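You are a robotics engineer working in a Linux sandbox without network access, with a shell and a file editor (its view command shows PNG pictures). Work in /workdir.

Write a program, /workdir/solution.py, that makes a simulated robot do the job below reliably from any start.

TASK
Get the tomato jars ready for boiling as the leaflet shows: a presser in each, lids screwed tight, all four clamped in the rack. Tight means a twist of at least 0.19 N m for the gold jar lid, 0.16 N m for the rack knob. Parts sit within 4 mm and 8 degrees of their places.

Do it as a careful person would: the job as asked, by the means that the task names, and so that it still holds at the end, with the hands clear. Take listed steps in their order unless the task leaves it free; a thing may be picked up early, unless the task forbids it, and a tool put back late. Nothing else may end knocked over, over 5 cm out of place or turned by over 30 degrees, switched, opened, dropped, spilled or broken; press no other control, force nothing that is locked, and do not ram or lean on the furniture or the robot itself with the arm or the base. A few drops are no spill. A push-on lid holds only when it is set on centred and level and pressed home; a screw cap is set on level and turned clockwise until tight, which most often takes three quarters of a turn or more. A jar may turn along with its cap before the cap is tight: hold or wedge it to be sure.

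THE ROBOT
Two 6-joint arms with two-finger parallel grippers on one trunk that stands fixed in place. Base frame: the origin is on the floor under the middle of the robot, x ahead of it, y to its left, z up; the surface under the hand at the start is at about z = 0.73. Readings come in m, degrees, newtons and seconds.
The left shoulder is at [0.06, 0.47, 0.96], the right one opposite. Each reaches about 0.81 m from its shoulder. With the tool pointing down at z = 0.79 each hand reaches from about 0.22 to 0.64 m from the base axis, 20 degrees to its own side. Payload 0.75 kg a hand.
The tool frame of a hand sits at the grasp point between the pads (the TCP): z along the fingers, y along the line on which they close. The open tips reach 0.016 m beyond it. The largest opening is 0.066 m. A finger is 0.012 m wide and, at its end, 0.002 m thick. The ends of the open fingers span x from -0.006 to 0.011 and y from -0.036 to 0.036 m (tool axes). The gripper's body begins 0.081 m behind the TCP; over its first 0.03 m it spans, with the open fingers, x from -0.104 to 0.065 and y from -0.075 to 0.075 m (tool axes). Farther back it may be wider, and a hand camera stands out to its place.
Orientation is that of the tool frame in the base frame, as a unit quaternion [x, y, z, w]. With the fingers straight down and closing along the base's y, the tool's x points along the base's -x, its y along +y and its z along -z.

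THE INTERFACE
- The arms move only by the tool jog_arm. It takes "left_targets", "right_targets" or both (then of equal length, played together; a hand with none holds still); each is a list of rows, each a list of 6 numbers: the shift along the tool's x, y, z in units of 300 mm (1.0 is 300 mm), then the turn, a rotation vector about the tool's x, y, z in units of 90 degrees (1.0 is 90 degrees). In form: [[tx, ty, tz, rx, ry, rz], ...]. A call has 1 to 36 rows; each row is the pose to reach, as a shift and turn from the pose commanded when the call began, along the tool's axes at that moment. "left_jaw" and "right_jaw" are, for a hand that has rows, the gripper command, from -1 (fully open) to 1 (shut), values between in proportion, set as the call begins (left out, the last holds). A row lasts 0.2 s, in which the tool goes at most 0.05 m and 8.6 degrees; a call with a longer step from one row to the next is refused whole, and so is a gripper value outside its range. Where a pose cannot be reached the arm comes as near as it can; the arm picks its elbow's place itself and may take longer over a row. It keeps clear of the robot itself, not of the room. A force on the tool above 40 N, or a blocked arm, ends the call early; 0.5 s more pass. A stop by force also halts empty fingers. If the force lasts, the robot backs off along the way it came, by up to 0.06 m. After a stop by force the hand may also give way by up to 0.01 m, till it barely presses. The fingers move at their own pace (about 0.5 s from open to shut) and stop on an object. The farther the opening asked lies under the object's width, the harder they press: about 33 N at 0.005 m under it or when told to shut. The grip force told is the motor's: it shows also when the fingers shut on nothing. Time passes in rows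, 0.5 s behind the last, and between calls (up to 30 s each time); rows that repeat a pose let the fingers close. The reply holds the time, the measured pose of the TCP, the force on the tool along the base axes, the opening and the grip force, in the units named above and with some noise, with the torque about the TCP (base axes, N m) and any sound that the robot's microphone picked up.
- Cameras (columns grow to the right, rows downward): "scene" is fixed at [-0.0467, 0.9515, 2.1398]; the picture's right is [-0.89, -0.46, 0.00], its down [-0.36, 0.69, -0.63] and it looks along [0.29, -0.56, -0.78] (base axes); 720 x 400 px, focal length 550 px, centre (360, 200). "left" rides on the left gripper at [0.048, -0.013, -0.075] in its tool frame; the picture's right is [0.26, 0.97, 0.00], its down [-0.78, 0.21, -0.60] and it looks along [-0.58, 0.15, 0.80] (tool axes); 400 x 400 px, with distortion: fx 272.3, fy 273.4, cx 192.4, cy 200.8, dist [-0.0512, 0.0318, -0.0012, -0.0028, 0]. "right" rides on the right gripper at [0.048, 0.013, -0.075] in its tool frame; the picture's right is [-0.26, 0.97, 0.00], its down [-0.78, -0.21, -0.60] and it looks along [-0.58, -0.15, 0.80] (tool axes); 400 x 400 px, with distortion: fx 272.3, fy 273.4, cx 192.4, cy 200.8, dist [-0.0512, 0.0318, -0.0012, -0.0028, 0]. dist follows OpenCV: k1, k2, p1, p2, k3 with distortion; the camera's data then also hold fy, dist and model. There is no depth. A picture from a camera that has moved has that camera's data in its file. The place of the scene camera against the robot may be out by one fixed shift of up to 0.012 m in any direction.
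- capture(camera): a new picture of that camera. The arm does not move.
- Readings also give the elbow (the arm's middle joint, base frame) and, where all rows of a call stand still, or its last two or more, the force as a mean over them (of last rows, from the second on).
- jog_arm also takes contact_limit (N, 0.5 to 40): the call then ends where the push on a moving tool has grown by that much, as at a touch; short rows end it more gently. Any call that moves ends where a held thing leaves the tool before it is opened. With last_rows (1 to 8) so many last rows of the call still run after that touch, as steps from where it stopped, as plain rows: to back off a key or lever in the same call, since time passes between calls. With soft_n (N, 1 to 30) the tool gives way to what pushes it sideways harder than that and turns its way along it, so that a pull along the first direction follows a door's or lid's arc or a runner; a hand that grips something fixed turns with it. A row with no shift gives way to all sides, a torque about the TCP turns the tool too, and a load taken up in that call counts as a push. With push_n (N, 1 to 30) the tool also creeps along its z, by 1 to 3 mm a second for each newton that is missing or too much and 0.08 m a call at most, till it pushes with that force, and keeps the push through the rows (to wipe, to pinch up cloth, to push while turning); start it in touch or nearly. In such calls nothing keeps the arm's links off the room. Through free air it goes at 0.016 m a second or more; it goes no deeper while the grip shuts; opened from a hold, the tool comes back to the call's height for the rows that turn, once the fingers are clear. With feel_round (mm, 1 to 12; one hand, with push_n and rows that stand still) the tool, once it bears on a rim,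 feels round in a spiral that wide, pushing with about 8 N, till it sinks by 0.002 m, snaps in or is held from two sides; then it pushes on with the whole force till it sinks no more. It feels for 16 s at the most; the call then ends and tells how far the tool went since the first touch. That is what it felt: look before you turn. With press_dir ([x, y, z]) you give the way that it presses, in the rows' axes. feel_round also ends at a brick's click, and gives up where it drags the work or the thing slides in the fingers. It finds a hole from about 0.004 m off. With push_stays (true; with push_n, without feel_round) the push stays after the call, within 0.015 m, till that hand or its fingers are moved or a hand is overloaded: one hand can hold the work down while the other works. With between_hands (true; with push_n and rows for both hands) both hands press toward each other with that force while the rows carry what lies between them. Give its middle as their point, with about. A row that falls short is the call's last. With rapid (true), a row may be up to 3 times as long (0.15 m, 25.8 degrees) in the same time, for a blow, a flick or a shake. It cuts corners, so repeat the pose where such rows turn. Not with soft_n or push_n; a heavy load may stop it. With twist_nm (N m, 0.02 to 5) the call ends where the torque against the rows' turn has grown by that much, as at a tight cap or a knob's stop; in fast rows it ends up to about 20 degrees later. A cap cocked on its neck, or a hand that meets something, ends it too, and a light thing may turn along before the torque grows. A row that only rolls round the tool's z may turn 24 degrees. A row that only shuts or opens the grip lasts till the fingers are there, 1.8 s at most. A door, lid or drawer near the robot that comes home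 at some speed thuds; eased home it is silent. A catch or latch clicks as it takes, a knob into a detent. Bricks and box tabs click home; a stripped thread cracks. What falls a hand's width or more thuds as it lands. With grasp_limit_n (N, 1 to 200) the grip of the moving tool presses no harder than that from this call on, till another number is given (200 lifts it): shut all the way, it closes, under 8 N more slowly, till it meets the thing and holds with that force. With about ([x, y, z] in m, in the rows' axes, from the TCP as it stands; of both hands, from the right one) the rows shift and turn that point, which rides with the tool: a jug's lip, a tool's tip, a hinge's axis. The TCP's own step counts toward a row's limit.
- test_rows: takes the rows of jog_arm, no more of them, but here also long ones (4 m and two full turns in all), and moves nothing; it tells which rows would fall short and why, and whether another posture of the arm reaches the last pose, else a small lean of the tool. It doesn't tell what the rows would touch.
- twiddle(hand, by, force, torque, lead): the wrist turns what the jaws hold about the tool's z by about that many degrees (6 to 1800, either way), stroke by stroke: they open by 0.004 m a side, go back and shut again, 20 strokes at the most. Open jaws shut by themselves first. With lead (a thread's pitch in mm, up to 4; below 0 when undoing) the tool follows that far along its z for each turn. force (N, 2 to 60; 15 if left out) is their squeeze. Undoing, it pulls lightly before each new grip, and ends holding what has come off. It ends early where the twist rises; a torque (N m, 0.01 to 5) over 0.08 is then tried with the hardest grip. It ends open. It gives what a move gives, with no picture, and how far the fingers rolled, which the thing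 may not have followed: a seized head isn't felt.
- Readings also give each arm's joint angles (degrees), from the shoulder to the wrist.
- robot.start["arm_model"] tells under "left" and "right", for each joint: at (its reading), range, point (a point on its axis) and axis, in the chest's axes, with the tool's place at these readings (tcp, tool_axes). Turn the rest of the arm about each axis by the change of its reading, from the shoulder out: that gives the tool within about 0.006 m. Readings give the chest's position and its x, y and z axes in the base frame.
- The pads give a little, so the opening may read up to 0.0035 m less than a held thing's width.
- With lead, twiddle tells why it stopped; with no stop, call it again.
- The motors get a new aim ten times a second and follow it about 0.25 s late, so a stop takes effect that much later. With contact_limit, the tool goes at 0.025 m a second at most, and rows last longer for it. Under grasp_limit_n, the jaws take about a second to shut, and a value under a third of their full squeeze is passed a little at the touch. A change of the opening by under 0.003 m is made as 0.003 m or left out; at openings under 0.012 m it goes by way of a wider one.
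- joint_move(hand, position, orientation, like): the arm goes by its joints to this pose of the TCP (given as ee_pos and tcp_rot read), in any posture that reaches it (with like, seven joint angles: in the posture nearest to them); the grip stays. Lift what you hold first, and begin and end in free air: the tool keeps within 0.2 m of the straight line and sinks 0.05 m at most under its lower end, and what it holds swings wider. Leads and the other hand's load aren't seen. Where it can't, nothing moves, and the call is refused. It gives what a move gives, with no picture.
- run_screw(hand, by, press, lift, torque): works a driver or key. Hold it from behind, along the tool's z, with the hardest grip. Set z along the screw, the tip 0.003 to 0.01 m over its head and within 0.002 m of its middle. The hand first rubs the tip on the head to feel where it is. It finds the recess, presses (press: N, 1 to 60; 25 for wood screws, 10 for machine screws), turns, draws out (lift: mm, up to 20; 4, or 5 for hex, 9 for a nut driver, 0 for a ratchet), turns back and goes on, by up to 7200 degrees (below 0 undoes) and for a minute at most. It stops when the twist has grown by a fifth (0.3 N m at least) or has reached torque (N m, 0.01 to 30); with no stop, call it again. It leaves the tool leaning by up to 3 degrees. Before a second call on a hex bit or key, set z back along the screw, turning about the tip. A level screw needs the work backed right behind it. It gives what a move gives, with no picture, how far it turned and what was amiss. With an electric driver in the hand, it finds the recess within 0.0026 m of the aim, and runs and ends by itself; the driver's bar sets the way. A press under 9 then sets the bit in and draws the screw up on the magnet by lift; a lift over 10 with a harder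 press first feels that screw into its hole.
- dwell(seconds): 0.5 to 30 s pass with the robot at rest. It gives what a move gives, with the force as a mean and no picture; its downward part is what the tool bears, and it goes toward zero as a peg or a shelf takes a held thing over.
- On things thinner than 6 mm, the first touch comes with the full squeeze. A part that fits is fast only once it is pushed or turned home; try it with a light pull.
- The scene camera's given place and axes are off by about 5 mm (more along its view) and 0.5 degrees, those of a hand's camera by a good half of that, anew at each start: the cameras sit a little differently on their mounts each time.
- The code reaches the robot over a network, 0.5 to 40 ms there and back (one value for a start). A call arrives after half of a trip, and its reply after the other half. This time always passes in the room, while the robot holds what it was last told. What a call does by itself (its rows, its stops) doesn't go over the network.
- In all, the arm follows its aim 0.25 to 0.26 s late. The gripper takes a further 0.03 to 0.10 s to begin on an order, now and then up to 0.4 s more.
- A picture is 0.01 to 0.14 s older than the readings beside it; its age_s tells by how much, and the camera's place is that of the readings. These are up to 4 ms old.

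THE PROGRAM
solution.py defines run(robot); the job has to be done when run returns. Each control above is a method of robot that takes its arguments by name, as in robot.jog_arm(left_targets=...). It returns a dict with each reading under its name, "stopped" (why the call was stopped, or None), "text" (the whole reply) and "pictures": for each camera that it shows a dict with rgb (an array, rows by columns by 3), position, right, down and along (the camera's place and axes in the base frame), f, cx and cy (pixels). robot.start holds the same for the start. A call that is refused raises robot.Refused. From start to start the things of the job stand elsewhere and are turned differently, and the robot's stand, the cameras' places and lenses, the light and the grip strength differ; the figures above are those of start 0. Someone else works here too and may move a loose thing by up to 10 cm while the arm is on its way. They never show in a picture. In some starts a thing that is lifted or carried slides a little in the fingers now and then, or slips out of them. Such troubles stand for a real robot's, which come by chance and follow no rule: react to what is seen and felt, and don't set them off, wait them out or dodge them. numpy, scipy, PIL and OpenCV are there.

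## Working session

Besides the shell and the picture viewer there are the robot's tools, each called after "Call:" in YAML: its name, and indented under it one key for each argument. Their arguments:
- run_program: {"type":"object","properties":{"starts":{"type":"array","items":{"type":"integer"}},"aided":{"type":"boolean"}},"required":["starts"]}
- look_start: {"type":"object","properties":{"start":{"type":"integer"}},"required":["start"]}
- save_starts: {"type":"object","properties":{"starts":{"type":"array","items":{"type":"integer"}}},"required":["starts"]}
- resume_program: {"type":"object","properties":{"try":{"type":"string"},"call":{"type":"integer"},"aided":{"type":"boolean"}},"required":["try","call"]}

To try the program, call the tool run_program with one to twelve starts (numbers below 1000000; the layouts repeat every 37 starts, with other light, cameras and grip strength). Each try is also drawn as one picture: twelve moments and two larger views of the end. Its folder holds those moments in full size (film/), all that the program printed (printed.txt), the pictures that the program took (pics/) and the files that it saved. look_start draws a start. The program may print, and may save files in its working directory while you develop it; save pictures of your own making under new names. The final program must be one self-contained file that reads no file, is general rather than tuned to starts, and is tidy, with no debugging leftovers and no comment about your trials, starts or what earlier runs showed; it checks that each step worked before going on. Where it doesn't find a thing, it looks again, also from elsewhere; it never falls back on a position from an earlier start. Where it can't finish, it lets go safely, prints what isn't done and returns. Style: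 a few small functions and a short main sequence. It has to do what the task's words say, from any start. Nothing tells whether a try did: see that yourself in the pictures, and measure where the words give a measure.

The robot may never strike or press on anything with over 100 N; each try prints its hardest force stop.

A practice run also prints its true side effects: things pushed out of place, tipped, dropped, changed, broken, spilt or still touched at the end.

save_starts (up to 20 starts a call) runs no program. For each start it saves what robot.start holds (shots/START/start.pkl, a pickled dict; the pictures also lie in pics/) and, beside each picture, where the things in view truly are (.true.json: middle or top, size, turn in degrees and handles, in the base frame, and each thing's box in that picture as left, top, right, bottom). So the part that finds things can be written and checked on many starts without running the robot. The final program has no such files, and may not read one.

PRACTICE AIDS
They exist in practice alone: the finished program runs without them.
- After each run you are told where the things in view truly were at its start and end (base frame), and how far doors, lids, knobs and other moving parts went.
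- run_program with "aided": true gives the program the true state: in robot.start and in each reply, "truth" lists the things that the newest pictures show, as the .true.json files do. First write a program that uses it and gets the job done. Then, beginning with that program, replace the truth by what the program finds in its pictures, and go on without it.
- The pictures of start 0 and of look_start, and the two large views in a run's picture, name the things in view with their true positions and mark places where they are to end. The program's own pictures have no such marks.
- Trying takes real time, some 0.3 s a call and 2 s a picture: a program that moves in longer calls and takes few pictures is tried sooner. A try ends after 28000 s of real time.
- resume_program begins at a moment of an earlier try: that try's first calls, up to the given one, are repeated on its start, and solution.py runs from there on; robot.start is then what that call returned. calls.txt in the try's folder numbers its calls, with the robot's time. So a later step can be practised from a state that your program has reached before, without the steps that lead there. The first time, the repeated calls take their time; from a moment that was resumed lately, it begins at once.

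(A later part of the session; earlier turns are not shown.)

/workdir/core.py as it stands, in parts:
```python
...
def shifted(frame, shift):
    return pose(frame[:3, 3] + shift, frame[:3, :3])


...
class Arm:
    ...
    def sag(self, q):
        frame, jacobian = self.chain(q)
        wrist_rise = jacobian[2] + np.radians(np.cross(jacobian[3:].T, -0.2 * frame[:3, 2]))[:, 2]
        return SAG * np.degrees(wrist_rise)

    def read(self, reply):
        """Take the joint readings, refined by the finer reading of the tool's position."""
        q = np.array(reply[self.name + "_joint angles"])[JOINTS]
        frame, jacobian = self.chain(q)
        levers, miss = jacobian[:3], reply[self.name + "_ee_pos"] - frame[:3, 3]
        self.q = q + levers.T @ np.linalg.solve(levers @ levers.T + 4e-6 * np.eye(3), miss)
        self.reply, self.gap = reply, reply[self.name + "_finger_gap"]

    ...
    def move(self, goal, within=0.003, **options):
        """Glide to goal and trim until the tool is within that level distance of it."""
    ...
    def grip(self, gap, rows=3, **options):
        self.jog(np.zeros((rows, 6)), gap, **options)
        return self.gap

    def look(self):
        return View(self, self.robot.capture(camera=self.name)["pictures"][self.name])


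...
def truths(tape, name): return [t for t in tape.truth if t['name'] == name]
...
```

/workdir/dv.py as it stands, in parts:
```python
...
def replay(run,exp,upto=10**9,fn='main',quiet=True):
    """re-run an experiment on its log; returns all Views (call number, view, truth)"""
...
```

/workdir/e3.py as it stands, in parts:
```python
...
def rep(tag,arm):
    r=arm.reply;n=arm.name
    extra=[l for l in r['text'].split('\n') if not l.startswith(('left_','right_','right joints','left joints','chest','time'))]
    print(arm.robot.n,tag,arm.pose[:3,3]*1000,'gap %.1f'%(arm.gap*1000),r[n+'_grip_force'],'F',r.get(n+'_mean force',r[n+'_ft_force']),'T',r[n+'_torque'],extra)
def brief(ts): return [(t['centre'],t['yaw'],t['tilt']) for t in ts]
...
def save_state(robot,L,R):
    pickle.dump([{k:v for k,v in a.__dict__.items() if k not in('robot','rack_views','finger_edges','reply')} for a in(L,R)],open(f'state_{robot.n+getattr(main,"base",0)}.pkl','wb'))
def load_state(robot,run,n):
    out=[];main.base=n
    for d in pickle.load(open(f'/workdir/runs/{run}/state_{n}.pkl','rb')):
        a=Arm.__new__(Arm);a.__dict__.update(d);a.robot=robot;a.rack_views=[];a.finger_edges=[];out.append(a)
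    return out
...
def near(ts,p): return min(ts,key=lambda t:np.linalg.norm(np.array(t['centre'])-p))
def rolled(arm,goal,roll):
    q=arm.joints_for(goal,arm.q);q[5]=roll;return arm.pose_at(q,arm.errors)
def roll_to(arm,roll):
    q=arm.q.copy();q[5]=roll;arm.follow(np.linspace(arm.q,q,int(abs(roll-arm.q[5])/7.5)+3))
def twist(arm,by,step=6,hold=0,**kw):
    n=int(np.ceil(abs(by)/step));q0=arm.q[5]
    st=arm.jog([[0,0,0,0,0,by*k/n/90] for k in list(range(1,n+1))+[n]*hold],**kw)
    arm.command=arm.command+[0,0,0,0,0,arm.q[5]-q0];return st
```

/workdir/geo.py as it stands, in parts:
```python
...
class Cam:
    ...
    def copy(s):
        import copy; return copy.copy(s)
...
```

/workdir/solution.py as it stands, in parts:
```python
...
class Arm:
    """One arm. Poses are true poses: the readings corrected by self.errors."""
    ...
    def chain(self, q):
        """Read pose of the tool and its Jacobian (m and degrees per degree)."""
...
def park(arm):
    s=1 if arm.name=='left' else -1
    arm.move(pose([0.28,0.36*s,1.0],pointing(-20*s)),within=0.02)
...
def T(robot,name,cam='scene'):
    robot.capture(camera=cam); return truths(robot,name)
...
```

```bash
cd /workdir && cat src/c_view.py src/d_rack.py
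```

```text
# ---------------------------------------------------------------- pictures

# Edges of a finger that stand out against the scene (mm, tool axes, y outward from the pad).
FINGER_EDGES = np.array([[[7.87, 1.0, 19.8], [13.99, 13.11, -9.38]],
                         [[-6.0, 1.3, 2.1], [-15.29, 3.9, -23.91]],
                         [[1.0, 0.0, 16.0], [6.6, 0.0, 16.0]]])
FINGER_HULL = np.array([[x, y, z] for z, xs, ys in ((16.5, (-2.5, 10), (-0.5, 3)),
                                                    (-10, (-11.5, 15), (1, 14.5)),
                                                    (-30, (-19, 20), (3, 22)),
                                                    (-48, (-27, 27), (6, 29)))
                        for x in xs for y in ys])


def camera_pose(picture):
    return measured_pose(picture["position"], [picture["right"], picture["down"], picture["along"]])


def on_finger(points, gap, side):
    return (np.asarray(points) / 1000 + [0, gap / 2, 0]) * [1, side, 1]


class View:
    """A picture of a hand's camera, with the means to measure in it."""

    def __init__(self, arm, picture):
        self.arm, self.gap, self.rgb = arm, arm.gap, picture["rgb"]
        self.matrix = np.array([[picture["f"], 0, picture["cx"]],
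                                [0, picture.get("fy", picture["f"]), picture["cy"]], [0, 0, 1]])
        self.dist = np.array(picture.get("dist", np.zeros(5)), float)
        self.q = arm.solve(camera_pose(picture) @ np.linalg.inv(arm.given_mount), arm.q)
        self.place()

    def place(self):
        self.tool = self.arm.pose_at(self.q, self.arm.errors)
        self.camera = self.tool @ self.arm.mount(self.arm.errors)
        self.free = np.ones(self.rgb.shape[:2], np.uint8)
        for side in (-1, 1):
            outline = self.pixels(carry(self.tool, on_finger(FINGER_HULL, self.gap, side)))
            cv2.fillConvexPoly(self.free, cv2.convexHull(np.int32(outline)), 0)
        self.free = cv2.erode(self.free, np.ones((7, 7), np.uint8), borderValue=0)

    def pixels(self, points, camera=None):
        camera = self.camera if camera is None else camera
        local = (points - camera[:3, 3]) @ camera[:3, :3]
        depth = np.maximum(local[..., 2], 1e-4)
        x, y = local[..., 0] / depth, local[..., 1] / depth
        r2 = np.minimum(x * x + y * y, 2)
        k1, k2, p1, p2, k3 = self.dist
        scale = 1 + r2 * (k1 + r2 * (k2 + r2 * k3))
        bent = np.stack([x * scale + 2 * p1 * x * y + p2 * (r2 + 2 * x * x),
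                         y * scale + 2 * p2 * x * y + p1 * (r2 + 2 * y * y)], -1)
        return bent * np.diag(self.matrix)[:2] + self.matrix[:2, 2]

    def rays(self, pixels, camera=None):
        camera = self.camera if camera is None else camera
        flat = cv2.undistortPoints(np.reshape(pixels, (-1, 1, 2)).astype(float), self.matrix, self.dist)
        return np.c_[flat[:, 0], np.ones(len(flat))] @ camera[:3, :3].T

    def at_height(self, pixels, z, camera=None):
        eye, rays = (self.camera if camera is None else camera)[:3, 3], self.rays(pixels, camera)
        return eye + rays * ((z - eye[2]) / rays[:, 2:])

    def sample(self, image, pixels, smooth=cv2.INTER_LINEAR):
        grid = np.clip(pixels, -9, 999).astype(np.float32)
        return cv2.remap(image, grid[..., 0], grid[..., 1], smooth)

    def sees(self, pixels):
        return self.sample(self.free, np.reshape(pixels, (1, -1, 2)), cv2.INTER_NEAREST)[0] > 0


def brightening(view, pixels, normals, reach):
    """Where the picture brightens most along each normal, and by how much."""
    steps = np.arange(-reach - 1, reach + 1.1, 0.5)
    grey = cv2.GaussianBlur(view.rgb.mean(2).astype(np.float32), (0, 0), 0.7)
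    profiles = view.sample(grey, pixels[:, None] + steps[:, None] * normals[:, None], cv2.INTER_CUBIC)
    slope = profiles[:, 2:] - profiles[:, :-2]
    best, each = slope[:, 1:-1].argmax(1) + 1, np.arange(len(slope))
    a, b, c = slope[each, best - 1], slope[each, best], slope[each, best + 1]
    offset = steps[best + 1] + np.clip(0.25 * (a - c) / np.minimum(a - 2 * b + c, -1e-6), -0.5, 0.5)
    return pixels + offset[:, None] * normals, b


def normals_of(curve):
    return unit(np.gradient(curve, axis=0)[:, ::-1] * [1, -1])


def finger_edges(view, reach):
    """Points on the fingers' edges, with where the picture shows them."""
    mount, found = view.arm.mount(view.arm.errors), []
    for side in (-1, 1):
        middle = view.pixels(on_finger([0, 8, -5], view.gap, side), mount)
        for (first, last), count in zip(FINGER_EDGES, (8, 8, 3)):
            points = on_finger(np.linspace(first, last, count), view.gap, side)
            pixels = view.pixels(points, mount)
            normals = normals_of(pixels)
            normals *= np.sign(np.sum((pixels - middle) * normals, 1))[:, None]
            seen, contrast = brightening(view, pixels, normals, reach)
            keep = (contrast > 8) & (np.abs(seen - 200) < 195 - reach).all(1)
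            found.append(np.c_[points, seen, normals][keep])
    return np.concatenate(found)


# ---------------------------------------------------------------- the rack as a gauge

RACK_FLOOR = TABLE + 0.008
RACK_RADIUS = 0.102
HOLE_PITCH = 0.016
HOLES = np.array([(i, j) for i in range(-5, 6) for j in range(-5, 6) if 0 < i * i + j * j <= 29])
ERROR_SPREAD = np.array([1.5, 0.7, 0.7, 4, 2, 4] + [3] * 3 + [0.35] * 3 + [5, 0.6, 0.6])


def dark_dots(view, middle, half, step=0.0006):
    """Small dark spots at the height of the rack's floor."""
    line = np.arange(-half, half, step)
    xs, ys = np.meshgrid(middle[0] + line, middle[1] + line, indexing="ij")
    pixels = view.pixels(np.stack([xs, ys, np.full_like(xs, RACK_FLOOR)], -1))
    shade = np.log(np.abs(view.sample(view.rgb.mean(2).astype(np.float32), pixels, cv2.INTER_CUBIC)) + 10)
    width = 0.0014 / step
    xx, yy, xy = (ndimage.gaussian_filter(shade, width, order) * width ** 2
                  for order in ((2, 0), (0, 2), (1, 1)))
    both, weaker = xx + yy, (xx + yy) / 2 - np.hypot((xx - yy) / 2, xy)
    peaks = (both == ndimage.maximum_filter(both, 5)) & (weaker > 0.018)
    peaks &= view.sample(view.free, pixels, cv2.INTER_NEAREST) > 0
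    i, j = np.nonzero(peaks[1:-1, 1:-1]) + np.ones((2, 1), int)
    di, dj = ((a - c) / (2 * np.minimum(a - 2 * both[i, j] + c, -1e-9))
              for a, c in ((both[i - 1, j], both[i + 1, j]), (both[i, j - 1], both[i, j + 1])))
    return np.c_[xs[i, j] + di * step, ys[i, j] + dj * step]


def grow_grid(dots, seed, first_step):
    """Number the dots that form a square grid around the seed."""
    across = np.array([-first_step[1], first_step[0]])
    mapping = np.linalg.inv(np.vstack([np.c_[first_step, across, dots[seed]], [0, 0, 1]]))
    for radius in (1.5, 2.3, 3.2, 4.5, 6, 8, 11, 11):
        nodes = cv2.perspectiveTransform(dots[None], mapping)[0]
        off = np.linalg.norm(nodes - nodes.round(), axis=1)
        near = (off < (0.22 if radius < 3 else 0.12)) & (np.linalg.norm(nodes, axis=1) < radius)
        if near.sum() < 5 or np.linalg.matrix_rank(nodes[near].round() - nodes[near][0].round()) < 2:
            return None
        if near.sum() < 16:
            affine = np.linalg.lstsq(np.c_[dots[near], np.ones(near.sum())], nodes[near].round(), rcond=None)[0]
            mapping = np.vstack([affine.T, [0, 0, 1]])
        else:
            mapping = cv2.findHomography(dots[near], nodes[near].round())[0]
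    near &= off < 0.07
    return dots[near], nodes[near].round()


def hole_grid(dots):
    """The largest grid of dots with the pitch of the rack's holes."""
    best = np.zeros((0, 2)), np.zeros((0, 2))
    if len(dots) < 12:
        return best
    distances, neighbours = cKDTree(dots).query(dots, 5)
    for seed in np.argsort(np.abs(distances[:, 1:] - HOLE_PITCH).max(1))[:10]:
        grid = grow_grid(dots, seed, dots[neighbours[seed, 1]] - dots[seed])
        if grid and len(grid[0]) > len(best[0]):
            best = grid
    return best


def rack_frame(x, y, yaw):
    return pose([x, y, RACK_FLOOR], turn([0, 0, yaw]))


def sight_rack(view, middle, half=0.15):
    """The camera's pose over the rack by the holes in its floor, and whether the
    holes seen leave no doubt about which is the middle one."""
    dots, nodes = hole_grid(dark_dots(view, middle, half))
    if len(dots) < 22:
        return None, False
    shifts = np.array([(i, j) for i in range(-6, 7) for j in range(-6, 7)])
    squares = np.sum((nodes - shifts[:, None]) ** 2, 2)
    inside = (squares > 0) & (squares <= 29)
    counts = inside.sum(1)
    best, second = np.argsort(-counts)[:2]
    sure = counts[best] - counts[second] >= 2
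    if not sure:
        centre = cv2.perspectiveTransform(np.array([[middle[:2]]]), cv2.findHomography(dots, nodes)[0])[0]
        best = np.argmin(np.linalg.norm(shifts - centre, axis=1) + 9 * (counts < counts.max() - 1))
    holes = np.c_[(nodes - shifts[best]) * HOLE_PITCH, np.zeros(len(nodes))][inside[best]]
    pixels = view.pixels(np.c_[dots, np.full(len(dots), RACK_FLOOR)])[inside[best]]
    _, angles, shift = cv2.solvePnP(holes, pixels, view.matrix, view.dist)
    over = np.linalg.inv(pose(shift[:, 0], turn(np.degrees(angles[:, 0]))))
    quarter = np.round(heading((view.camera @ np.linalg.inv(over))[:3, 0]) / 90)
    return pose(rotation=turn([0, 0, 90 * quarter])) @ over, sure


def calibrate(arm):
    """Fit the arm's errors to all its views of the rack and of its own fingers.
    Each group in arm.rack_views saw the rack standing still; returns the last group's rack."""
    def misfit(x):
        errors, mount, parts = x[:15], arm.mount(x[:15]), [x[:15] / ERROR_SPREAD]
        for group, place in zip(arm.rack_views, x[15:].reshape(-1, 3)):
            rack = rack_frame(place[0] / 1000, place[1] / 1000, place[2])
            for view, over in group:
                miss = difference(arm.pose_at(view.q, errors) @ mount @ np.linalg.inv(over), rack)
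                miss[5] = (miss[5] + 45) % 90 - 45
                parts.append(miss / [2e-4, 2e-4, 3e-4, 0.08, 0.08, 0.05])
        for view, edges in arm.finger_edges:
            parts.append(np.sum((view.pixels(edges[:, :3], mount) - edges[:, 3:5]) * edges[:, 5:], 1) / 0.25)
        return np.concatenate(parts)

    racks = [group[-1][0].camera @ np.linalg.inv(group[-1][1]) for group in arm.rack_views]
    x = np.r_[arm.errors, np.ravel([[*r[:2, 3] * 1000, heading(r[:3, 0])] for r in racks])]
    x = least_squares(misfit, x, loss="soft_l1", f_scale=2, x_scale="jac", max_nfev=25).x
    arm.errors = x[:15]
    return rack_frame(x[-3] / 1000, x[-2] / 1000, x[-1]) if racks else None


def calibrate_on_fingers(arm, views):
    """Find how the camera sits on the hand, from the fingers in the mean of some views."""
    blend = copy.copy(views[0])
    blend.rgb = np.mean([view.rgb for view in views], 0)
    for reach in (24, 12, 6, 3, 2):
        arm.finger_edges = [(blend, finger_edges(blend, reach))]
        calibrate(arm)
    for view in views:
        view.place()


def viewpoint(arm, target, rotation, distance, row=135):
    """Tool pose that shows target at that distance, between the open fingers."""
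    mount = arm.mount(arm.errors)
    ray = unit(np.array([0.0, (row - 200) / 272, 1.0]))
    sight = unit(mount[:3, :3] @ ray * [1, 0, 1])
    return pose(target - rotation @ (mount[:3, 3] * [1, 0, 1] + sight * distance), rotation)


def reachable_viewpoint(arm, target, swing=0, lean=0, side=0, distance=0.27, lowest=0.92):
    """A viewpoint near the one asked for that the arm can take, clear of everything."""
    bearing = heading(target - arm.shoulder)
    for more in range(0, 60, 5):
        rotation = pointing(bearing + swing * (1 - more / 90), lean + more, side)
        for back in np.arange(0, 0.3, 0.01):
            goal = viewpoint(arm, target, rotation, distance + back)
            if goal[2, 3] > lowest:
                break
        if arm.reaches(goal):
            return goal
    raise Trouble(f"the {arm.name} arm cannot look there")


def gauge_rack(arm, middle, angles):
    """View the bare rack from several angles, calibrate the arm on it and return its frame."""
    group, views = [], []
    for swing, lean, side in angles:
        arm.move(reachable_viewpoint(arm, middle, swing, lean, side), within=0.02)
        views.append(arm.look())
        over, sure = sight_rack(views[-1], middle)
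        if sure:
            group.append((views[-1], over))
            middle = (views[-1].camera @ np.linalg.inv(over))[:3, 3]
    if len(group) < min(3, len(angles)):
        raise Trouble("the rack could not be measured")
    arm.rack_views.append(group)
    if not arm.finger_edges:
        calibrate_on_fingers(arm, views)
    return calibrate(arm)
```

```bash
cd /workdir && cat src/dev.py build.py e3.py dv.py lg.py; echo ------; diff e3.py e7.py
```

```text
# ======== dev harness
import pickle, time, traceback
np.set_printoptions(precision=2, suppress=True, linewidth=200)
def pack(r):
    r = dict(r); r['pictures'] = {k: dict(p, rgb=cv2.imencode('.png', p['rgb'])[1]) for k, p in r.get('pictures', {}).items()}; return r
def unpack(r):
    r = dict(r); r['pictures'] = {k: dict(p, rgb=cv2.imdecode(p['rgb'], 1)) for k, p in r.get('pictures', {}).items()}; return r
class TapeEnd(BaseException): pass
class Tape:
    """Logs all calls; replays the first `upto` calls of an earlier log."""
    def __init__(s, robot, replay=None, upto=10**9):
        s.live = robot; s.log = []; s.old = []
        if replay:
            s.old = pickle.load(open(f'/workdir/runs/{replay}/log.pkl', 'rb'))[:upto + 1]
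            s.start = unpack(s.old[0][2])
        else: s.start = robot.start
        s.log.append(('start', {}, pack(s.start)))
        s.Refused = robot.Refused if robot else type('Refused', (Exception,), {})
        s.last = s.start; s.truth = s.start.get('truth')
    def __getattr__(s, name):
        def call(**kw):
            n = len(s.log)
            if n < len(s.old):
                if s.old[n][0] != name: raise TapeEnd(f'replay differs at {n}: {s.old[n][0]} / {name}')
                r = unpack(s.old[n][2]); s.log.append(s.old[n])
            else:
                if s.live is None: raise TapeEnd('end')
                r = getattr(s.live, name)(**kw); s.log.append((name, kw, pack(r)))
            s.last = r
            if r.get('pictures') and 'truth' in r: s.truth = r['truth']
            return r
        return call
    @property
    def n(s): return len(s.log) - 1
    def save(s):
        if s.live is not None: pickle.dump(s.log, open('log.pkl', 'wb'))
def truths(tape, name): return [t for t in tape.truth if t['name'] == name]
def run(robot):
    tape = Tape(robot, *REPLAY)
    try: main(tape)
    except (Exception, TapeEnd): traceback.print_exc(file=__import__('sys').stdout)
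    finally: tape.save()
import sys,glob
# build.py experiment.py [run upto]
core=''.join(open(f).read() for f in sorted(glob.glob('/workdir/src/[a-z]_*.py')))
open('/workdir/core.py','w').write(core+'REPLAY=()\n'+open('/workdir/src/dev.py').read())
if len(sys.argv)>1:
    rep=(sys.argv[2],int(sys.argv[3])) if len(sys.argv)>2 else ()
    open('/workdir/solution.py','w').write(core+f'REPLAY={rep!r}\n'+open('/workdir/src/dev.py').read()+open(sys.argv[1]).read())
def park(arm):
    s=1 if arm.name=='left' else -1
    arm.move(pose([0.28,0.36*s,1.0],pointing(-20*s)),within=0.02)
ANG=[(0,0,0),(-60,-15,0),(-35,10,15),(0,20,0),(35,10,-15),(60,-15,0),(0,-25,0)]
def T(robot,name,cam='scene'):
    robot.capture(camera=cam); return truths(robot,name)
def align(arm,rack,t):
    yaw=heading(rack[:3,0]);yaw+=(t['yaw']-yaw+45)%90-45
    arm.frame=rack_frame(*t['centre'][:2],yaw)@np.linalg.inv(rack)@arm.frame
def rep(tag,arm):
    r=arm.reply;n=arm.name
    extra=[l for l in r['text'].split('\n') if not l.startswith(('left_','right_','right joints','left joints','chest','time'))]
    print(arm.robot.n,tag,arm.pose[:3,3]*1000,'gap %.1f'%(arm.gap*1000),r[n+'_grip_force'],'F',r.get(n+'_mean force',r[n+'_ft_force']),'T',r[n+'_torque'],extra)
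def brief(ts): return [(t['centre'],t['yaw'],t['tilt']) for t in ts]
def upright(arm,p,extra=0.04,yaw=None):
    b=heading(p-arm.shoulder) if yaw is None else yaw
    for lean in range(0,60,2):
        g=pose(p,pointing(b,lean))
        if arm.reaches(g) and arm.reaches(shifted(g,[0,0,extra])): return g
def setup(robot):
    L,R=Arm(robot,'left'),Arm(robot,'right')
    park(L);park(R)
    t=T(robot,'boiling rack')[0];mid=np.array([*t['centre'][:2],RACK_FLOOR])
    for A in(L,R):
        rack=gauge_rack(A,mid,ANG);align(A,rack,t);print(A.errors)
        if A is L: park(L)
    g=upright(R,mid+[0,0,0.095]);rot=g[:3,:3]
    R.move(shifted(g,-rot[:,2]*0.08),within=0.003)
    R.move(g,within=0.0015,speed=0.015);R.grip(0)
    R.move(shifted(g,[0,0,0.02]),speed=0.01)
    spot=np.array([0.28,-0.008,RACK_FLOOR]);g2=shifted(g,spot-mid)
    R.move(shifted(g2,[0,0,0.02]),speed=0.02)
    R.glide(shifted(g2,[0,0,-0.003]),speed=0.005)
    R.grip(FULL_GAP)
    R.move(shifted(g2,-rot[:,2]*0.1),within=0.02)
    park(R)
    print('n',robot.n,t)
    return L,R
def save_state(robot,L,R):
    pickle.dump([{k:v for k,v in a.__dict__.items() if k not in('robot','rack_views','finger_edges','reply')} for a in(L,R)],open(f'state_{robot.n+getattr(main,"base",0)}.pkl','wb'))
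def load_state(robot,run,n):
    out=[];main.base=n
    for d in pickle.load(open(f'/workdir/runs/{run}/state_{n}.pkl','rb')):
        a=Arm.__new__(Arm);a.__dict__.update(d);a.robot=robot;a.rack_views=[];a.finger_edges=[];out.append(a)
    return out
def cups(t):
    f=rack_frame(*t['centre'][:2],(t['yaw']+45)%90-45+0.0)
    return carry(f,np.array([[1,-1,0],[-1,-1,0],[1,1,0],[-1,1,0]])*0.046)
def near(ts,p): return min(ts,key=lambda t:np.linalg.norm(np.array(t['centre'])-p))
def rolled(arm,goal,roll):
    q=arm.joints_for(goal,arm.q);q[5]=roll;return arm.pose_at(q,arm.errors)
def roll_to(arm,roll):
    q=arm.q.copy();q[5]=roll;arm.follow(np.linspace(arm.q,q,int(abs(roll-arm.q[5])/7.5)+3))
def twist(arm,by,step=6,hold=0,**kw):
    n=int(np.ceil(abs(by)/step));q0=arm.q[5]
    st=arm.jog([[0,0,0,0,0,by*k/n/90] for k in list(range(1,n+1))+[n]*hold],**kw)
    arm.command=arm.command+[0,0,0,0,0,arm.q[5]-q0];return st
from core import *
import core,mont
def show(ims,out='v/a.png',cols=3,scale=1):
    mont.mont([np.ascontiguousarray(i[...,::-1]) if i.ndim==3 else np.dstack([i]*3) for i in ims],out,cols,scale)
def replay(run,exp,upto=10**9,fn='main',quiet=True):
    """re-run an experiment on its log; returns all Views (call number, view, truth)"""
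    import io,contextlib
    views=[];old=Arm.look
    def look(s):
        v=old(s);v.n=s.robot.n;v.truth=s.robot.truth;views.append(v);return v
    Arm.look=look
    g=dict(vars(core));exec(open(exp).read(),g);t=Tape(None,run,upto)
    with contextlib.redirect_stdout(io.StringIO() if quiet else __import__('sys').stdout):
        try: g[fn](t)
        except TapeEnd as e: print(e)
    Arm.look=old
    return views
def circle(c,r,n=60,axis=UP):
    a=np.linspace(0,2*np.pi,n,endpoint=False);u=unit(np.cross(axis,[0,1,0.]));w=np.cross(axis,u)
    return np.asarray(c)+r*(np.cos(a)[:,None]*u+np.sin(a)[:,None]*w)
def draw(v,curves,k=2,box=None,cam=None,col=(255,255,0),gain=1):
    im=cv2.resize(np.clip(v.rgb*float(gain),0,255).astype(np.uint8),None,fx=k,fy=k,interpolation=cv2.INTER_CUBIC)
    for c in curves:
        for u in v.pixels(c,cam):
            if np.abs(u).max()<2000: cv2.circle(im,tuple(np.int32(np.round((u+.5)*k-.5))),0 if k<3 else 1,col,-1)
    if box is not None:
        u=np.int32(np.clip(v.pixels(np.array(box[0],float),cam),box[1],400-box[1]))
        im=im[(u[1]-box[1])*k:(u[1]+box[1])*k,(u[0]-box[1])*k:(u[0]+box[1])*k]
    return im
from core import *
import sys
log=pickle.load(open(f'runs/{sys.argv[1]}/log.pkl','rb'))
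for i in range(int(sys.argv[2]),min(int(sys.argv[3])+1,len(log))):
    n,kw,r=log[i]
    if n=='capture': print(i,n,kw['camera']);continue
    h='left' if 'left_targets' in kw or kw.get('hand')=='left' else 'right'
    extra=[l for l in r['text'].split('\n') if not l.startswith(('left_','right_','right joints','left joints','chest','time'))]
    print(i,n[:3],h[0],len(kw.get(h+'_targets',[])),{k:v for k,v in kw.items() if 'targets' not in k},r['time'],r[h+'_ee_pos'],r[h+'_joint angles'],r[h+'_finger_gap'],r[h+'_ft_force'],r[h+'_torque'],*extra)
------
57a58,99
> def main(robot):
>     L,R=load_state(robot,'012_start0',149)
>     L.grip(FULL_GAP,1);R.grip(FULL_GAP,1)
>     park(L)
>     P=T(robot,'jar presser');rack=truths(robot,'boiling rack')[0];C=cups(rack);print(len(P))
>     for t,cup in zip(P,C):
>         base=np.array(t['centre'])-[0,0,0.0085]
>         rot=pointing(heading(base-L.shoulder),10)
>         g=pose(base+[0,0,0.012]-rot@[0.003,0,0.010],rot)
>         L.move(shifted(g,[0,0,0.12]),within=0.01);L.look()
>         L.move(shifted(g,[0,0,0.045]),within=0.001);L.look()
>         L.move(g,within=0.001,speed=0.01,gap=0.03);rep('at',L)
>         L.grip(0);rep('grip',L)
>         held=np.linalg.inv(L.pose)@pose(base)
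>         L.move(shifted(g,[0,0,0.15]),within=0.01);L.look()
>         d=pose(cup+[0,0,0.06],turn([0,0,heading(cup-L.shoulder)-heading(base-L.shoulder)]))@np.linalg.inv(held)
>         L.move(shifted(d,[0,0,0.085]),within=0.01);L.look()
>         L.move(shifted(d,[0,0,0.028]),within=0.0008,speed=0.015);rep('over',L);L.look()
>         print(brief([near(truths(robot,'jar presser'),cup)]),cup*1000)
>         L.glide(shifted(L.pose,[0,0,-0.036]),speed=0.006);rep('down',L);print('expected',d[:3,3]*1000,brief([near(robot.last['truth'],cup+[0,0,0.068])]))
>         L.grip(0.021);rep('open',L)
>         L.move(shifted(L.pose,[0,0,0.04]),within=0.01,speed=0.012)
>         L.move(shifted(d,[0,0,0.095]),within=0.01,gap=FULL_GAP);L.look()
>         print(brief([near(truths(robot,'jar presser'),cup)]))
>     park(L);save_state(robot,L,R);print('state',robot.n+149)
>     t=T(robot,'gold jar lid')[0];cup=C[0];c=np.array(t['centre'])
>     g=pose(c+[0,0,0.0115],pointing(heading(c-R.shoulder)))
>     R.move(shifted(g,[0,0,0.12]),within=0.01);R.look()
>     R.move(shifted(g,[0,0,0.04]),within=0.001);R.look()
>     R.move(g,within=0.001,speed=0.01);rep('at',R)
>     R.grip(0);rep('grip',R);held=np.linalg.inv(R.pose)@pose(c)
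>     R.move(shifted(g,[0,0,0.15]),within=0.01);R.look()
>     d=pose(cup+[0,0,0.081+0.006]-[0,0,0]+[0,0,held[2,3]],pointing(heading(cup-R.shoulder)))
>     R.move(shifted(d,[0,0,0.06]),within=0.01);R.look()
>     roll_to(R,-160);d=rolled(R,d,-160)
>     R.move(shifted(d,[0,0,0.006]),within=0.0008,speed=0.012);rep('over',R);R.look()
>     def both(): print('    ',brief([near(truths(robot,n),cup+[0,0,0.08]) for n in('gold jar lid','small tomato jar','boiling rack')]))
>     both()
>     R.glide(shifted(R.pose,[0,0,-0.018]),speed=0.004);rep('down',R);R.look();both()
>     save_state(robot,L,R);print('state',robot.n+149)
>     for k in range(8):
>         twist(R,40,push_n=8);rep('turn %.0f'%R.q[5],R);R.look();both()
```

```bash
cd /workdir && ls runs runs/014_start0 && tail -32 runs/014_start0/printed.txt | cut -c1-260 && tail -22 runs/014_start0/calls.txt | cut -c1-200
```

```text
runs:
003_start0
004_start0
004_start10
004_start3
005_start0
005_start3
005_start7
005_start9
006_start7
007_start0
008_start0
009_start0
010_start0
011_start0
012_start0
013_start0
014_start0

runs/014_start0:
calls.txt
film
film.png
log.pkl
pics
printed.txt
solution.py
state_244.pkl
state_265.pkl
76 at [275.79 179.61 751.8 ] gap 30.0 0.1 F [-2.2, 1.3, 1.9] T [0.05, 0.07, 0.03] []
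77 grip [276.66 180.07 751.83] gap 10.6 32.6 F [-2.28, 2.57, 1.88] T [-0.06, 0.03, -0.04] []
88 over [240.    41.86 846.39] gap 10.6 33.3 F [-2.0, 2.4, 1.2] T [-0.12, -0.02, 0.14] []
[([0.24, 0.044, 0.833], -22.0, 0)] [238.47  43.34 738.  ]
90 down [240.96  39.66 820.97] gap 10.6 33.0 F [-1.1, 1.5, 19.0] T [0.31, 0.14, 0.04] []
expected [240.1   43.01 820.33] [([0.241, 0.041, 0.808], -22.0, 0)]
91 open [241.24  39.27 821.08] gap 20.6 0.2 F [1.61, -3.66, 0.69] T [0.11, 0.12, 0.01] []
[([0.241, 0.042, 0.807], -22.0, 0)]
state 244
103 at [ 402.9  -304.29  755.87] gap 66.0 0.0 F [-2.1, -1.2, -0.1] T [0.04, -0.09, 0.0] []
104 grip [ 402.99 -304.48  755.87] gap 54.8 33.3 F [-4.41, -1.28, 2.11] T [-0.05, -0.04, 0.1] []
113 over [325.55 -53.46 841.64] gap 54.8 32.6 F [1.2, 0.2, 2.6] T [0.02, -0.09, -0.07] []
     [([0.325, -0.054, 0.83], -131.0, 0), ([0.326, -0.054, 0.778], -105.0, 0), ([0.282, -0.005, 0.794], -93.0, 0)]
115 down [326.58 -51.82 830.85] gap 54.8 33.2 F [3.4, 4.0, 13.9] T [-0.29, 0.13, -0.07] []
     [([0.326, -0.052, 0.819], -131.0, 0), ([0.326, -0.052, 0.778], -105.0, 0), ([0.282, -0.005, 0.794], -93.0, 0)]
state 265
117 turn -122 [326.42 -52.31 830.39] gap 54.8 33.3 F [1.2, 1.0, 8.7] T [0.03, -0.15, 0.18] []
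     [([0.326, -0.052, 0.818], -170.0, 0), ([0.326, -0.052, 0.778], -105.0, 0), ([0.282, -0.005, 0.794], -93.0, 0)]
119 turn -82 [326.12 -52.44 829.87] gap 54.8 32.9 F [-2.0, -3.5, 9.8] T [-0.15, 0.04, 0.24] []
     [([0.326, -0.052, 0.818], 150.0, 0), ([0.326, -0.052, 0.778], -105.0, 0), ([0.282, -0.005, 0.794], -93.0, 0)]
121 turn -42 [325.9  -52.37 829.47] gap 54.8 32.4 F [-0.1, -2.5, 9.8] T [-0.16, 0.14, 0.21] []
     [([0.326, -0.052, 0.817], 110.0, 0), ([0.326, -0.052, 0.778], -105.0, 0), ([0.282, -0.005, 0.794], -93.0, 0)]
123 turn -2 [325.84 -52.63 829.31] gap 54.8 32.9 F [-0.8, -1.3, 10.0] T [-0.27, -0.04, 0.2] []
     [([0.326, -0.052, 0.817], 70.0, 0), ([0.326, -0.052, 0.778], -105.0, 0), ([0.282, -0.005, 0.794], -93.0, 0)]
125 turn 38 [325.96 -52.79 828.94] gap 54.8 32.7 F [-3.6, -6.6, 10.6] T [-0.25, -0.19, 0.23] []
     [([0.326, -0.053, 0.817], 30.0, 0), ([0.326, -0.053, 0.778], -106.0, 0), ([0.282, -0.005, 0.794], -93.0, 0)]
127 turn 78 [325.83 -52.86 828.39] gap 54.8 33.0 F [2.2, 2.3, 12.7] T [-0.65, 0.31, 0.28] []
     [([0.326, -0.053, 0.816], -10.0, 1), ([0.326, -0.053, 0.778], -106.0, 1), ([0.282, -0.005, 0.794], -93.0, 0)]
129 turn 118 [325.33 -52.45 828.01] gap 54.8 33.1 F [-1.7, -2.4, 11.9] T [-0.48, 0.33, 0.27] []
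     [([0.326, -0.053, 0.816], -50.0, 1), ([0.326, -0.053, 0.778], -106.0, 1), ([0.282, -0.005, 0.794], -93.0, 0)]
131 turn 158 [325.83 -51.54 827.71] gap 54.8 32.9 F [3.9, 3.8, 13.6] T [-0.25, 0.39, 0.28] []
     [([0.326, -0.052, 0.815], -90.0, 1), ([0.326, -0.052, 0.778], -107.0, 1), ([0.282, -0.005, 0.794], -93.0, 0)]
260 396.9 s jog_arm
261 398.3 s jog_arm
262 399.6 s jog_arm
263 399.6 s capture
264 402.0 s jog_arm
265 402.0 s capture
266 404.1 s jog_arm
267 404.1 s capture
268 406.1 s jog_arm
269 406.1 s capture
270 408.0 s jog_arm
271 408.1 s capture
272 410.0 s jog_arm
273 410.1 s capture
274 412.0 s jog_arm
275 412.0 s capture
276 414.0 s jog_arm
277 414.0 s capture
278 416.0 s jog_arm
279 416.0 s capture
280 417.9 s jog_arm
281 418.0 s capture
```

```bash
cd /workdir && cat e3.py > e8.py && cat >> e8.py <<'EOF'
def main(robot):
    L,R=load_state(robot,'014_start0',265)
    R.read(robot.start)
    cup=np.array([0.326,-0.052,0.738])
    def both(): print('    ',brief([near(truths(robot,n),cup+[0,0,0.08]) for n in('gold jar lid','small tomato jar','boiling rack')]))
    rep('start',R)
    R.grip(0.063);rep('open',R);R.look();both()
    twist(R,-300,20);rep('back',R);R.look();both()
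    R.grip(0);rep('grip',R);R.look();both()
    for k in range(24):
        twist(R,12,4,hold=2,push_n=6);rep('turn %.1f'%R.q[5],R);R.look();both()
        if abs(R.reply['right_torque'][2])>0.75: break
EOF
python build.py e8.py
```

```text
(no output)
```

Call:
resume_program:
  try: "014_start0"
  call: 281
  aided: true

```text
start 0: the program ran to its end; ended at 463 s after 54 calls; force stops 0; side effects: boil lid0 is still touched; boil jar3 is still touched; picture: runs/015_start0/film.png
truly, at the start (base frame, m): boiling rack middle [0.456, -0.041, 0.794], turned -93.0 degrees; small tomato jar middle [0.481, 0.145, 0.779], turned -45.0 degrees; jar presser middle [0.402, 0.113, 0.746], turned -90.0 degrees; small tomato jar middle [0.591, 0.274, 0.779], turned 78.0 degrees; jar presser middle [0.309, 0.285, 0.738], turned 3.0 degrees; small tomato jar middle [0.634, 0.146, 0.779], turned 171.0 degrees; jar presser middle [0.386, 0.323, 0.746], turned -42.0 degrees; small tomato jar middle [0.488, 0.314, 0.779], turned -77.0 degrees; jar presser middle [0.275, 0.18, 0.738], turned -7.0 degrees; clamp plate middle [0.595, -0.251, 0.748], turned -92.0 degrees; gold jar lid middle [0.403, -0.304, 0.744], turned 41.0 degrees; gold jar lid middle [0.252, -0.263, 0.736], turned 178.0 degrees; gold jar lid middle [0.56, -0.375, 0.744], turned 90.0 degrees; gold jar lid middle [0.489, -0.306, 0.744], turned -92.0 degrees; rack knob middle [0.468, -0.21, 0.748], turned -93.0 degrees; tomato jar board middle [0.515, 0.215, 0.734], turned -90.0 degrees
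truly, at the end (base frame, m): boiling rack middle [0.282, -0.005, 0.794], turned -93.0 degrees; small tomato jar middle [0.234, -0.047, 0.778], turned -149.0 degrees; jar presser middle [0.324, -0.051, 0.807], turned -35.0 degrees; small tomato jar middle [0.329, 0.039, 0.778], turned -7.0 degrees; jar presser middle [0.234, -0.047, 0.807], turned -33.0 degrees; small tomato jar middle [0.24, 0.044, 0.778], turned 153.0 degrees; jar presser middle [0.328, 0.037, 0.807], turned -75.0 degrees; small tomato jar middle [0.325, -0.052, 0.778], turned -32.0 degrees; jar presser middle [0.241, 0.043, 0.807], turned -22.0 degrees; clamp plate middle [0.595, -0.251, 0.748], turned -92.0 degrees; gold jar lid middle [0.325, -0.052, 0.815], turned -17.0 degrees; gold jar lid middle [0.252, -0.263, 0.736], turned 178.0 degrees; gold jar lid middle [0.56, -0.375, 0.744], turned 90.0 degrees; gold jar lid middle [0.489, -0.306, 0.744], turned -92.0 degrees; rack knob middle [0.468, -0.21, 0.748], turned -93.0 degrees; jar lid board middle [0.514, -0.302, 0.734], turned -92.0 degrees
-51.41 817.26] gap 53.6 32.7 F [-1.21, -2.21, 8.09] T [-0.17, 0.05, 0.21] []
     [([0.324, -0.053, 0.815], 115.0, 0), ([0.324, -0.053, 0.778], 99.0, 0), ([0.282, -0.005, 0.794], -93.0, 0)]
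33 turn 26.2 [325.22 -51.45 817.42] gap 53.6 32.6 F [-1.03, -2.82, 8.41] T [-0.13, 0.07, 0.19] []
     [([0.324, -0.052, 0.815], 103.0, 0), ([0.324, -0.052, 0.778], 87.0, 0), ([0.282, -0.005, 0.794], -93.0, 0)]
35 turn 38.2 [325.33 -51.76 817.45] gap 53.6 32.0 F [-2.81, -5.31, 8.06] T [-0.03, -0.23, 0.2] []
     [([0.324, -0.052, 0.815], 91.0, 0), ([0.324, -0.052, 0.778], 75.0, 0), ([0.282, -0.005, 0.794], -93.0, 0)]
37 turn 50.3 [325.48 -52.24 817.18] gap 53.6 32.8 F [-4.54, -7.86, 8.23] T [0.05, -0.23, 0.29] []
     [([0.324, -0.052, 0.815], 79.0, 0), ([0.324, -0.052, 0.778], 63.0, 0), ([0.282, -0.005, 0.794], -93.0, 0)]
39 turn 62.2 [325.88 -52.42 817.21] gap 53.6 33.2 F [-1.76, -3.86, 7.69] T [-0.13, -0.13, 0.26] []
     [([0.324, -0.052, 0.815], 67.0, 0), ([0.324, -0.052, 0.778], 51.0, 0), ([0.282, -0.005, 0.794], -93.0, 0)]
41 turn 74.3 [325.86 -52.52 817.19] gap 53.6 32.7 F [0.85, -0.16, 9.17] T [-0.5, 0.07, 0.25] []
     [([0.325, -0.052, 0.815], 55.0, 0), ([0.325, -0.052, 0.778], 39.0, 0), ([0.282, -0.005, 0.794], -93.0, 0)]
43 turn 86.2 [325.69 -52.67 817.12] gap 53.6 32.9 F [0.07, -1.88, 8.02] T [-0.48, 0.11, 0.23] []
     [([0.325, -0.052, 0.815], 43.0, 0), ([0.325, -0.052, 0.778], 27.0, 0), ([0.282, -0.005, 0.794], -93.0, 0)]
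45 turn 98.2 [325.93 -52.93 817.15] gap 53.6 33.9 F [1.53, -0.18, 8.84] T [-0.09, 0.2, 0.17] []
     [([0.325, -0.052, 0.815], 31.0, 0), ([0.325, -0.052, 0.778], 15.0, 0), ([0.282, -0.005, 0.794], -93.0, 0)]
47 turn 110.6 [325.83 -53.34 817.13] gap 53.6 33.5 F [-0.21, -2.49, 8.42] T [-0.16, 0.25, 0.27] []
     [([0.325, -0.052, 0.815], 18.0, 0), ([0.325, -0.052, 0.778], 3.0, 0), ([0.282, -0.005, 0.794], -93.0, 0)]
49 turn 122.4 [325.62 -53.26 817.11] gap 53.6 32.9 F [-0.47, -3.66, 9.02] T [-0.04, 0.16, 0.21] []
     [([0.325, -0.052, 0.815], 7.0, 0), ([0.325, -0.052, 0.778], -9.0, 0), ([0.282, -0.005, 0.794], -93.0, 0)]
51 turn 134.3 [324.44 -53.1  817.21] gap 53.6 33.2 F [-1.89, -4.28, 8.7] T [-0.22, 0.11, 0.22] []
     [([0.324, -0.052, 0.815], -5.0, 0), ([0.324, -0.052, 0.778], -21.0, 0), ([0.282, -0.005, 0.794], -93.0, 0)]
53 turn 146.3 [324.45 -53.28 817.2 ] gap 53.6 33.0 F [0.36, -1.09, 8.93] T [-0.24, 0.13, 0.24] []
     [([0.325, -0.052, 0.815], -17.0, 0), ([0.325, -0.052, 0.778], -32.0, 0), ([0.282, -0.005, 0.794], -93.0, 0)]
```

```bash
cd /workdir && head -24 runs/015_start0/printed.txt | cut -c1-220
```

```text
0 start [325.73 -51.74 827.32] gap 54.8 32.6 F [3.7, 3.2, 12.5] T [-0.25, 0.39, 0.24] ['taken']
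1 open [324.63 -53.16 820.48] gap 62.8 0.0 F [1.67, 1.59, 4.89] T [-0.03, 0.03, 0.11] []
     [([0.326, -0.052, 0.815], -90.0, 0), ([0.326, -0.052, 0.778], -107.0, 0), ([0.282, -0.005, 0.794], -93.0, 0)]
3 back [324.4  -54.74 817.6 ] gap 62.8 0.1 F [-0.9, 0.3, 1.6] T [0.04, -0.02, -0.12] []
     [([0.326, -0.052, 0.815], -89.0, 0), ([0.326, -0.052, 0.778], -107.0, 0), ([0.282, -0.005, 0.794], -93.0, 0)]
5 grip [324.41 -54.52 817.59] gap 53.6 32.8 F [2.79, 3.51, 3.72] T [-0.11, 0.13, -0.16] []
     [([0.326, -0.054, 0.815], -90.0, 0), ([0.326, -0.054, 0.778], -107.0, 0), ([0.282, -0.005, 0.794], -93.0, 0)]
7 turn -129.6 [324.71 -52.84 817.38] gap 53.6 33.4 F [-3.06, -5.76, 10.92] T [-0.63, 0.16, 0.19] []
     [([0.326, -0.053, 0.815], -101.0, 0), ([0.326, -0.053, 0.778], -118.0, 0), ([0.282, -0.005, 0.794], -93.0, 0)]
9 turn -117.8 [324.7  -52.75 817.38] gap 53.6 32.6 F [-0.52, -2.65, 8.28] T [-0.44, -0.07, 0.31] []
     [([0.326, -0.053, 0.815], -113.0, 0), ([0.326, -0.053, 0.778], -129.0, 0), ([0.282, -0.005, 0.794], -93.0, 0)]
11 turn -105.5 [324.8  -52.75 817.38] gap 53.6 33.2 F [-1.79, -3.9, 8.4] T [-0.21, -0.02, 0.28] []
     [([0.326, -0.054, 0.815], -125.0, 0), ([0.326, -0.053, 0.778], -141.0, 0), ([0.282, -0.005, 0.794], -93.0, 0)]
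13 turn -93.5 [324.82 -52.84 817.4 ] gap 53.6 32.5 F [-2.04, -4.34, 8.42] T [-0.17, 0.05, 0.22] []
     [([0.326, -0.054, 0.815], -137.0, 0), ([0.326, -0.054, 0.778], -153.0, 0), ([0.282, -0.005, 0.794], -93.0, 0)]
15 turn -81.8 [325.1  -52.97 817.45] gap 53.6 33.0 F [0.9, -0.42, 8.23] T [-0.49, 0.11, 0.31] []
     [([0.326, -0.054, 0.815], -149.0, 0), ([0.326, -0.054, 0.778], -165.0, 0), ([0.282, -0.005, 0.794], -93.0, 0)]
17 turn -69.7 [325.07 -52.48 817.44] gap 53.6 33.0 F [0.65, -0.66, 10.25] T [-0.53, 0.43, 0.31] []
     [([0.326, -0.054, 0.815], -161.0, 0), ([0.326, -0.054, 0.778], -177.0, 0), ([0.282, -0.005, 0.794], -93.0, 0)]
19 turn -57.7 [324.91 -52.87 817.45] gap 53.6 33.4 F [-2.21, -5.07, 7.84] T [0.0, 0.18, 0.21] []
     [([0.325, -0.055, 0.815], -173.0, 0), ([0.326, -0.055, 0.778], 171.0, 0), ([0.282, -0.005, 0.794], -93.0, 0)]
21 turn -45.7 [324.82 -53.09 817.46] gap 53.6 32.9 F [-1.98, -4.5, 8.41] T [0.02, 0.11, 0.24] []
     [([0.325, -0.055, 0.815], 175.0, 0), ([0.325, -0.055, 0.778], 159.0, 0), ([0.282, -0.005, 0.794], -93.0, 0)]
23 turn -33.6 [324.81 -53.   817.46] gap 53.6 33.1 F [-1.98, -4.34, 8.43] T [0.02, 0.11, 0.28] []
```

```bash
cd /workdir && cat e3.py > e8.py && cat >> e8.py <<'EOF'
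def main(robot):
    L,R=load_state(robot,'014_start0',265)
    R.read(robot.start)
    cup=np.array([0.326,-0.052,0.738])
    def both(): print('    ',[(t['centre'][2],t['yaw'],t['tilt']) for t in [near(truths(robot,n),cup+[0,0,0.08]) for n in('gold jar lid','small tomato jar','boiling rack')]])
    at=R.pose
    R.grip(0.063);rep('open',R);R.command=R.q+R.sag(R.q)
    roll_to(R,-160)
    R.move(shifted(rolled(R,at,-160),[0,0,0.0]),within=0.001,speed=0.005);rep('back',R)
    R.grip(0);rep('grip',R);R.look();both()
    save_state(robot,L,R);print('state',robot.n)
    twist(R,0.001,4,hold=8,push_n=22);rep('push',R)
    for k in range(16):
        twist(R,12,4,hold=2,push_n=22);rep('turn %.1f'%R.q[5],R);R.look();both()
        if abs(R.reply['right_torque'][2])>0.9: break
EOF
python build.py e8.py
```

```text
(no output)
```

Call:
resume_program:
  try: "014_start0"
  call: 281
  aided: true

```text
start 0: the program ran to its end; ended at 448 s after 19 calls; force stops 0; side effects: boil rack is still touched; boil jar3 is still touched; picture: runs/016_start0/film.png
truly, at the start (base frame, m): boiling rack middle [0.456, -0.041, 0.794], turned -93.0 degrees; small tomato jar middle [0.481, 0.145, 0.779], turned -45.0 degrees; jar presser middle [0.402, 0.113, 0.746], turned -90.0 degrees; small tomato jar middle [0.591, 0.274, 0.779], turned 78.0 degrees; jar presser middle [0.309, 0.285, 0.738], turned 3.0 degrees; small tomato jar middle [0.634, 0.146, 0.779], turned 171.0 degrees; jar presser middle [0.386, 0.323, 0.746], turned -42.0 degrees; small tomato jar middle [0.488, 0.314, 0.779], turned -77.0 degrees; jar presser middle [0.275, 0.18, 0.738], turned -7.0 degrees; clamp plate middle [0.595, -0.251, 0.748], turned -92.0 degrees; gold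 jar lid middle [0.403, -0.304, 0.744], turned 41.0 degrees; gold jar lid middle [0.252, -0.263, 0.736], turned 178.0 degrees; gold jar lid middle [0.56, -0.375, 0.744], turned 90.0 degrees; gold jar lid middle [0.489, -0.306, 0.744], turned -92.0 degrees; rack knob middle [0.468, -0.21, 0.748], turned -93.0 degrees; tomato jar board middle [0.515, 0.215, 0.734], turned -90.0 degrees
truly, at the end (base frame, m): boiling rack middle [0.283, 0.005, 0.794], turned -98.0 degrees; small tomato jar middle [0.233, -0.034, 0.778], turned -153.0 degrees; small tomato jar middle [0.334, 0.044, 0.778], turned -12.0 degrees; jar presser middle [0.232, -0.034, 0.808], turned -38.0 degrees; small tomato jar middle [0.246, 0.056, 0.778], turned 148.0 degrees; jar presser middle [0.333, 0.043, 0.807], turned -80.0 degrees; small tomato jar middle [0.314, -0.043, 0.784], turned -45.0 degrees; jar presser middle [0.247, 0.055, 0.807], turned -26.0 degrees; clamp plate middle [0.595, -0.251, 0.748], turned -92.0 degrees; gold jar lid middle [0.302, -0.038, 0.819], turned -57.0 degrees; gold jar lid middle [0.252, -0.263, 0.736], turned 178.0 degrees; gold jar lid middle [0.56, -0.375, 0.744], turned 90.0 degrees; gold jar lid middle [0.489, -0.306, 0.744], turned -92.0 degrees; rack knob middle [0.468, -0.21, 0.748], turned -93.0 degrees; jar lid board middle [0.514, -0.302, 0.734], turned -92.0 degrees; tomato jar board middle [0.515, 0.215, 0.734], turned -90.0 degrees
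1 open [324.82 -53.25 820.57] gap 62.8 0.0 F [1.77, 1.38, 4.85] T [-0.01, 0.03, 0.11] []
6 back [326.23 -52.16 828.39] gap 62.8 0.1 F [-0.8, 0.0, -6.1] T [0.09, -0.13, -0.02] []
7 grip [326.15 -52.46 828.48] gap 54.6 32.7 F [-1.14, -1.17, -0.56] T [0.21, -0.08, -0.07] []
     [(0.815, -40.0, 0), (0.778, -57.0, 0), (0.794, -93.0, 0)]
state 8
9 push [334.62 -45.29 815.6 ] gap 51.6 21.4 F [-2.35, -4.88, 11.83] T [-0.37, 0.13, 0.03] []
10 turn -148.5 [344.29 -44.29 805.29] gap 45.2 27.1 F [1.97, -4.15, 14.99] T [-0.21, 0.08, 0.29] []
     [(0.815, -42.0, 0), (0.778, -52.0, 0), (0.794, -93.0, 0)]
12 turn -137.0 [352.08 -47.32 791.61] gap 39.6 31.1 F [5.85, -3.63, 14.01] T [-0.08, 0.2, 0.4] []
     [(0.816, -51.0, 3), (0.779, -52.0, 3), (0.794, -93.0, 0)]
14 turn -125.0 [356.45 -51.07 779.5 ] gap 0.0 22.8 F [7.09, -5.3, 13.98] T [0.09, -0.01, 0.04] ['stopped in row 5 (right hand): the held thing left the tool; the commanded pose is now the measured one']
     [(0.818, -54.0, 22), (0.784, -42.0, 22), (0.794, -93.0, 0)]
16 turn -113.9 [366.71 -51.26 763.01] gap 0.0 22.4 F [-3.22, -9.01, 8.28] T [-0.03, 0.28, 0.19] []
     [(0.819, -52.0, 20), (0.784, -40.0, 20), (0.794, -93.0, 0)]
18 turn -105.1 [365.61 -48.69 760.5 ] gap 0.0 23.0 F [-11.7, -25.32, 25.46] T [2.08, -0.43, 2.14] []
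     [(0.819, -57.0, 20), (0.784, -45.0, 20), (0.794, -98.0, 0)]
```

```bash
cd /workdir && cat > stiff.py <<'EOF'
from dv import *
# replay run 012 (from start) and log command - q against joint torque from reported wrench
rec=[]
old=Arm.jog
def jog(s,rows,gap=None,**o):
    st=old(s,rows,gap,**o);r=s.reply;n=s.name
    J=s.chain(s.q)[1].copy();J[:3]=np.degrees(J[:3])
    w=np.r_[r[n+'_ft_force'],r[n+'_torque']]
    rec.append((n,s.command.copy(),s.q.copy(),J.T@w,s.sag(s.q),np.abs(np.asarray(rows)).max()))
    return st
Arm.jog=jog
import glob
print(glob.glob('runs/012_start0/*.py'))
src=open('runs/012_start0/solution.py').read()
open('/tmp/x.py','w').write(src[src.index('def park(arm)'):])
replay('012_start0','/tmp/x.py')
for n in('left','right'):
    R=[r for r in rec if r[0]==n]
    d=np.array([r[1]-r[2]-r[4] for r in R]);t=np.array([r[3] for r in R])
    print(n,len(R))
    for j in range(6):
        ok=np.abs(d[:,j])<4
        k=np.polyfit(d[ok,j],t[ok,j],1);print(j,'Nm/deg',k,'corr',np.corrcoef(d[ok,j],t[ok,j])[0,1].round(2),'tau sd',t[:,j].std().round(2),'d sd',d[ok,j].std().round(2), 'median |tau|',np.median(np.abs(t[:,j])).round(2))
EOF
python stiff.py
```

```text
['runs/012_start0/solution.py']
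left 9
0 Nm/deg [-1.02  0.03] corr -0.74 tau sd 0.52 d sd 0.38 median |tau| 0.39
1 Nm/deg [1.34 0.52] corr 0.85 tau sd 0.93 d sd 0.59 median |tau| 0.88
2 Nm/deg [-5.6  -0.19] corr -0.67 tau sd 3.7 d sd 0.44 median |tau| 3.63
3 Nm/deg [0.19 0.03] corr 0.26 tau sd 0.22 d sd 0.3 median |tau| 0.07
4 Nm/deg [-1.93  0.27] corr -0.2 tau sd 2.78 d sd 0.29 median |tau| 2.42
5 Nm/deg [-0.13 -0.02] corr -0.63 tau sd 0.11 d sd 0.5 median |tau| 0.09
right 20
0 Nm/deg [-0.79  0.14] corr -0.65 tau sd 0.45 d sd 0.31 median |tau| 0.33
1 Nm/deg [1.56 1.1 ] corr 0.78 tau sd 2.48 d sd 0.59 median |tau| 1.41
2 Nm/deg [-1.59  0.34] corr -0.5 tau sd 3.5 d sd 1.13 median |tau| 2.87
3 Nm/deg [0.01 0.12] corr 0.01 tau sd 0.23 d sd 0.2 median |tau| 0.21
4 Nm/deg [0.16 0.3 ] corr 0.05 tau sd 2.44 d sd 0.73 median |tau| 1.8
5 Nm/deg [-0.16  0.03] corr -0.44 tau sd 0.11 d sd 0.32 median |tau| 0.12
```

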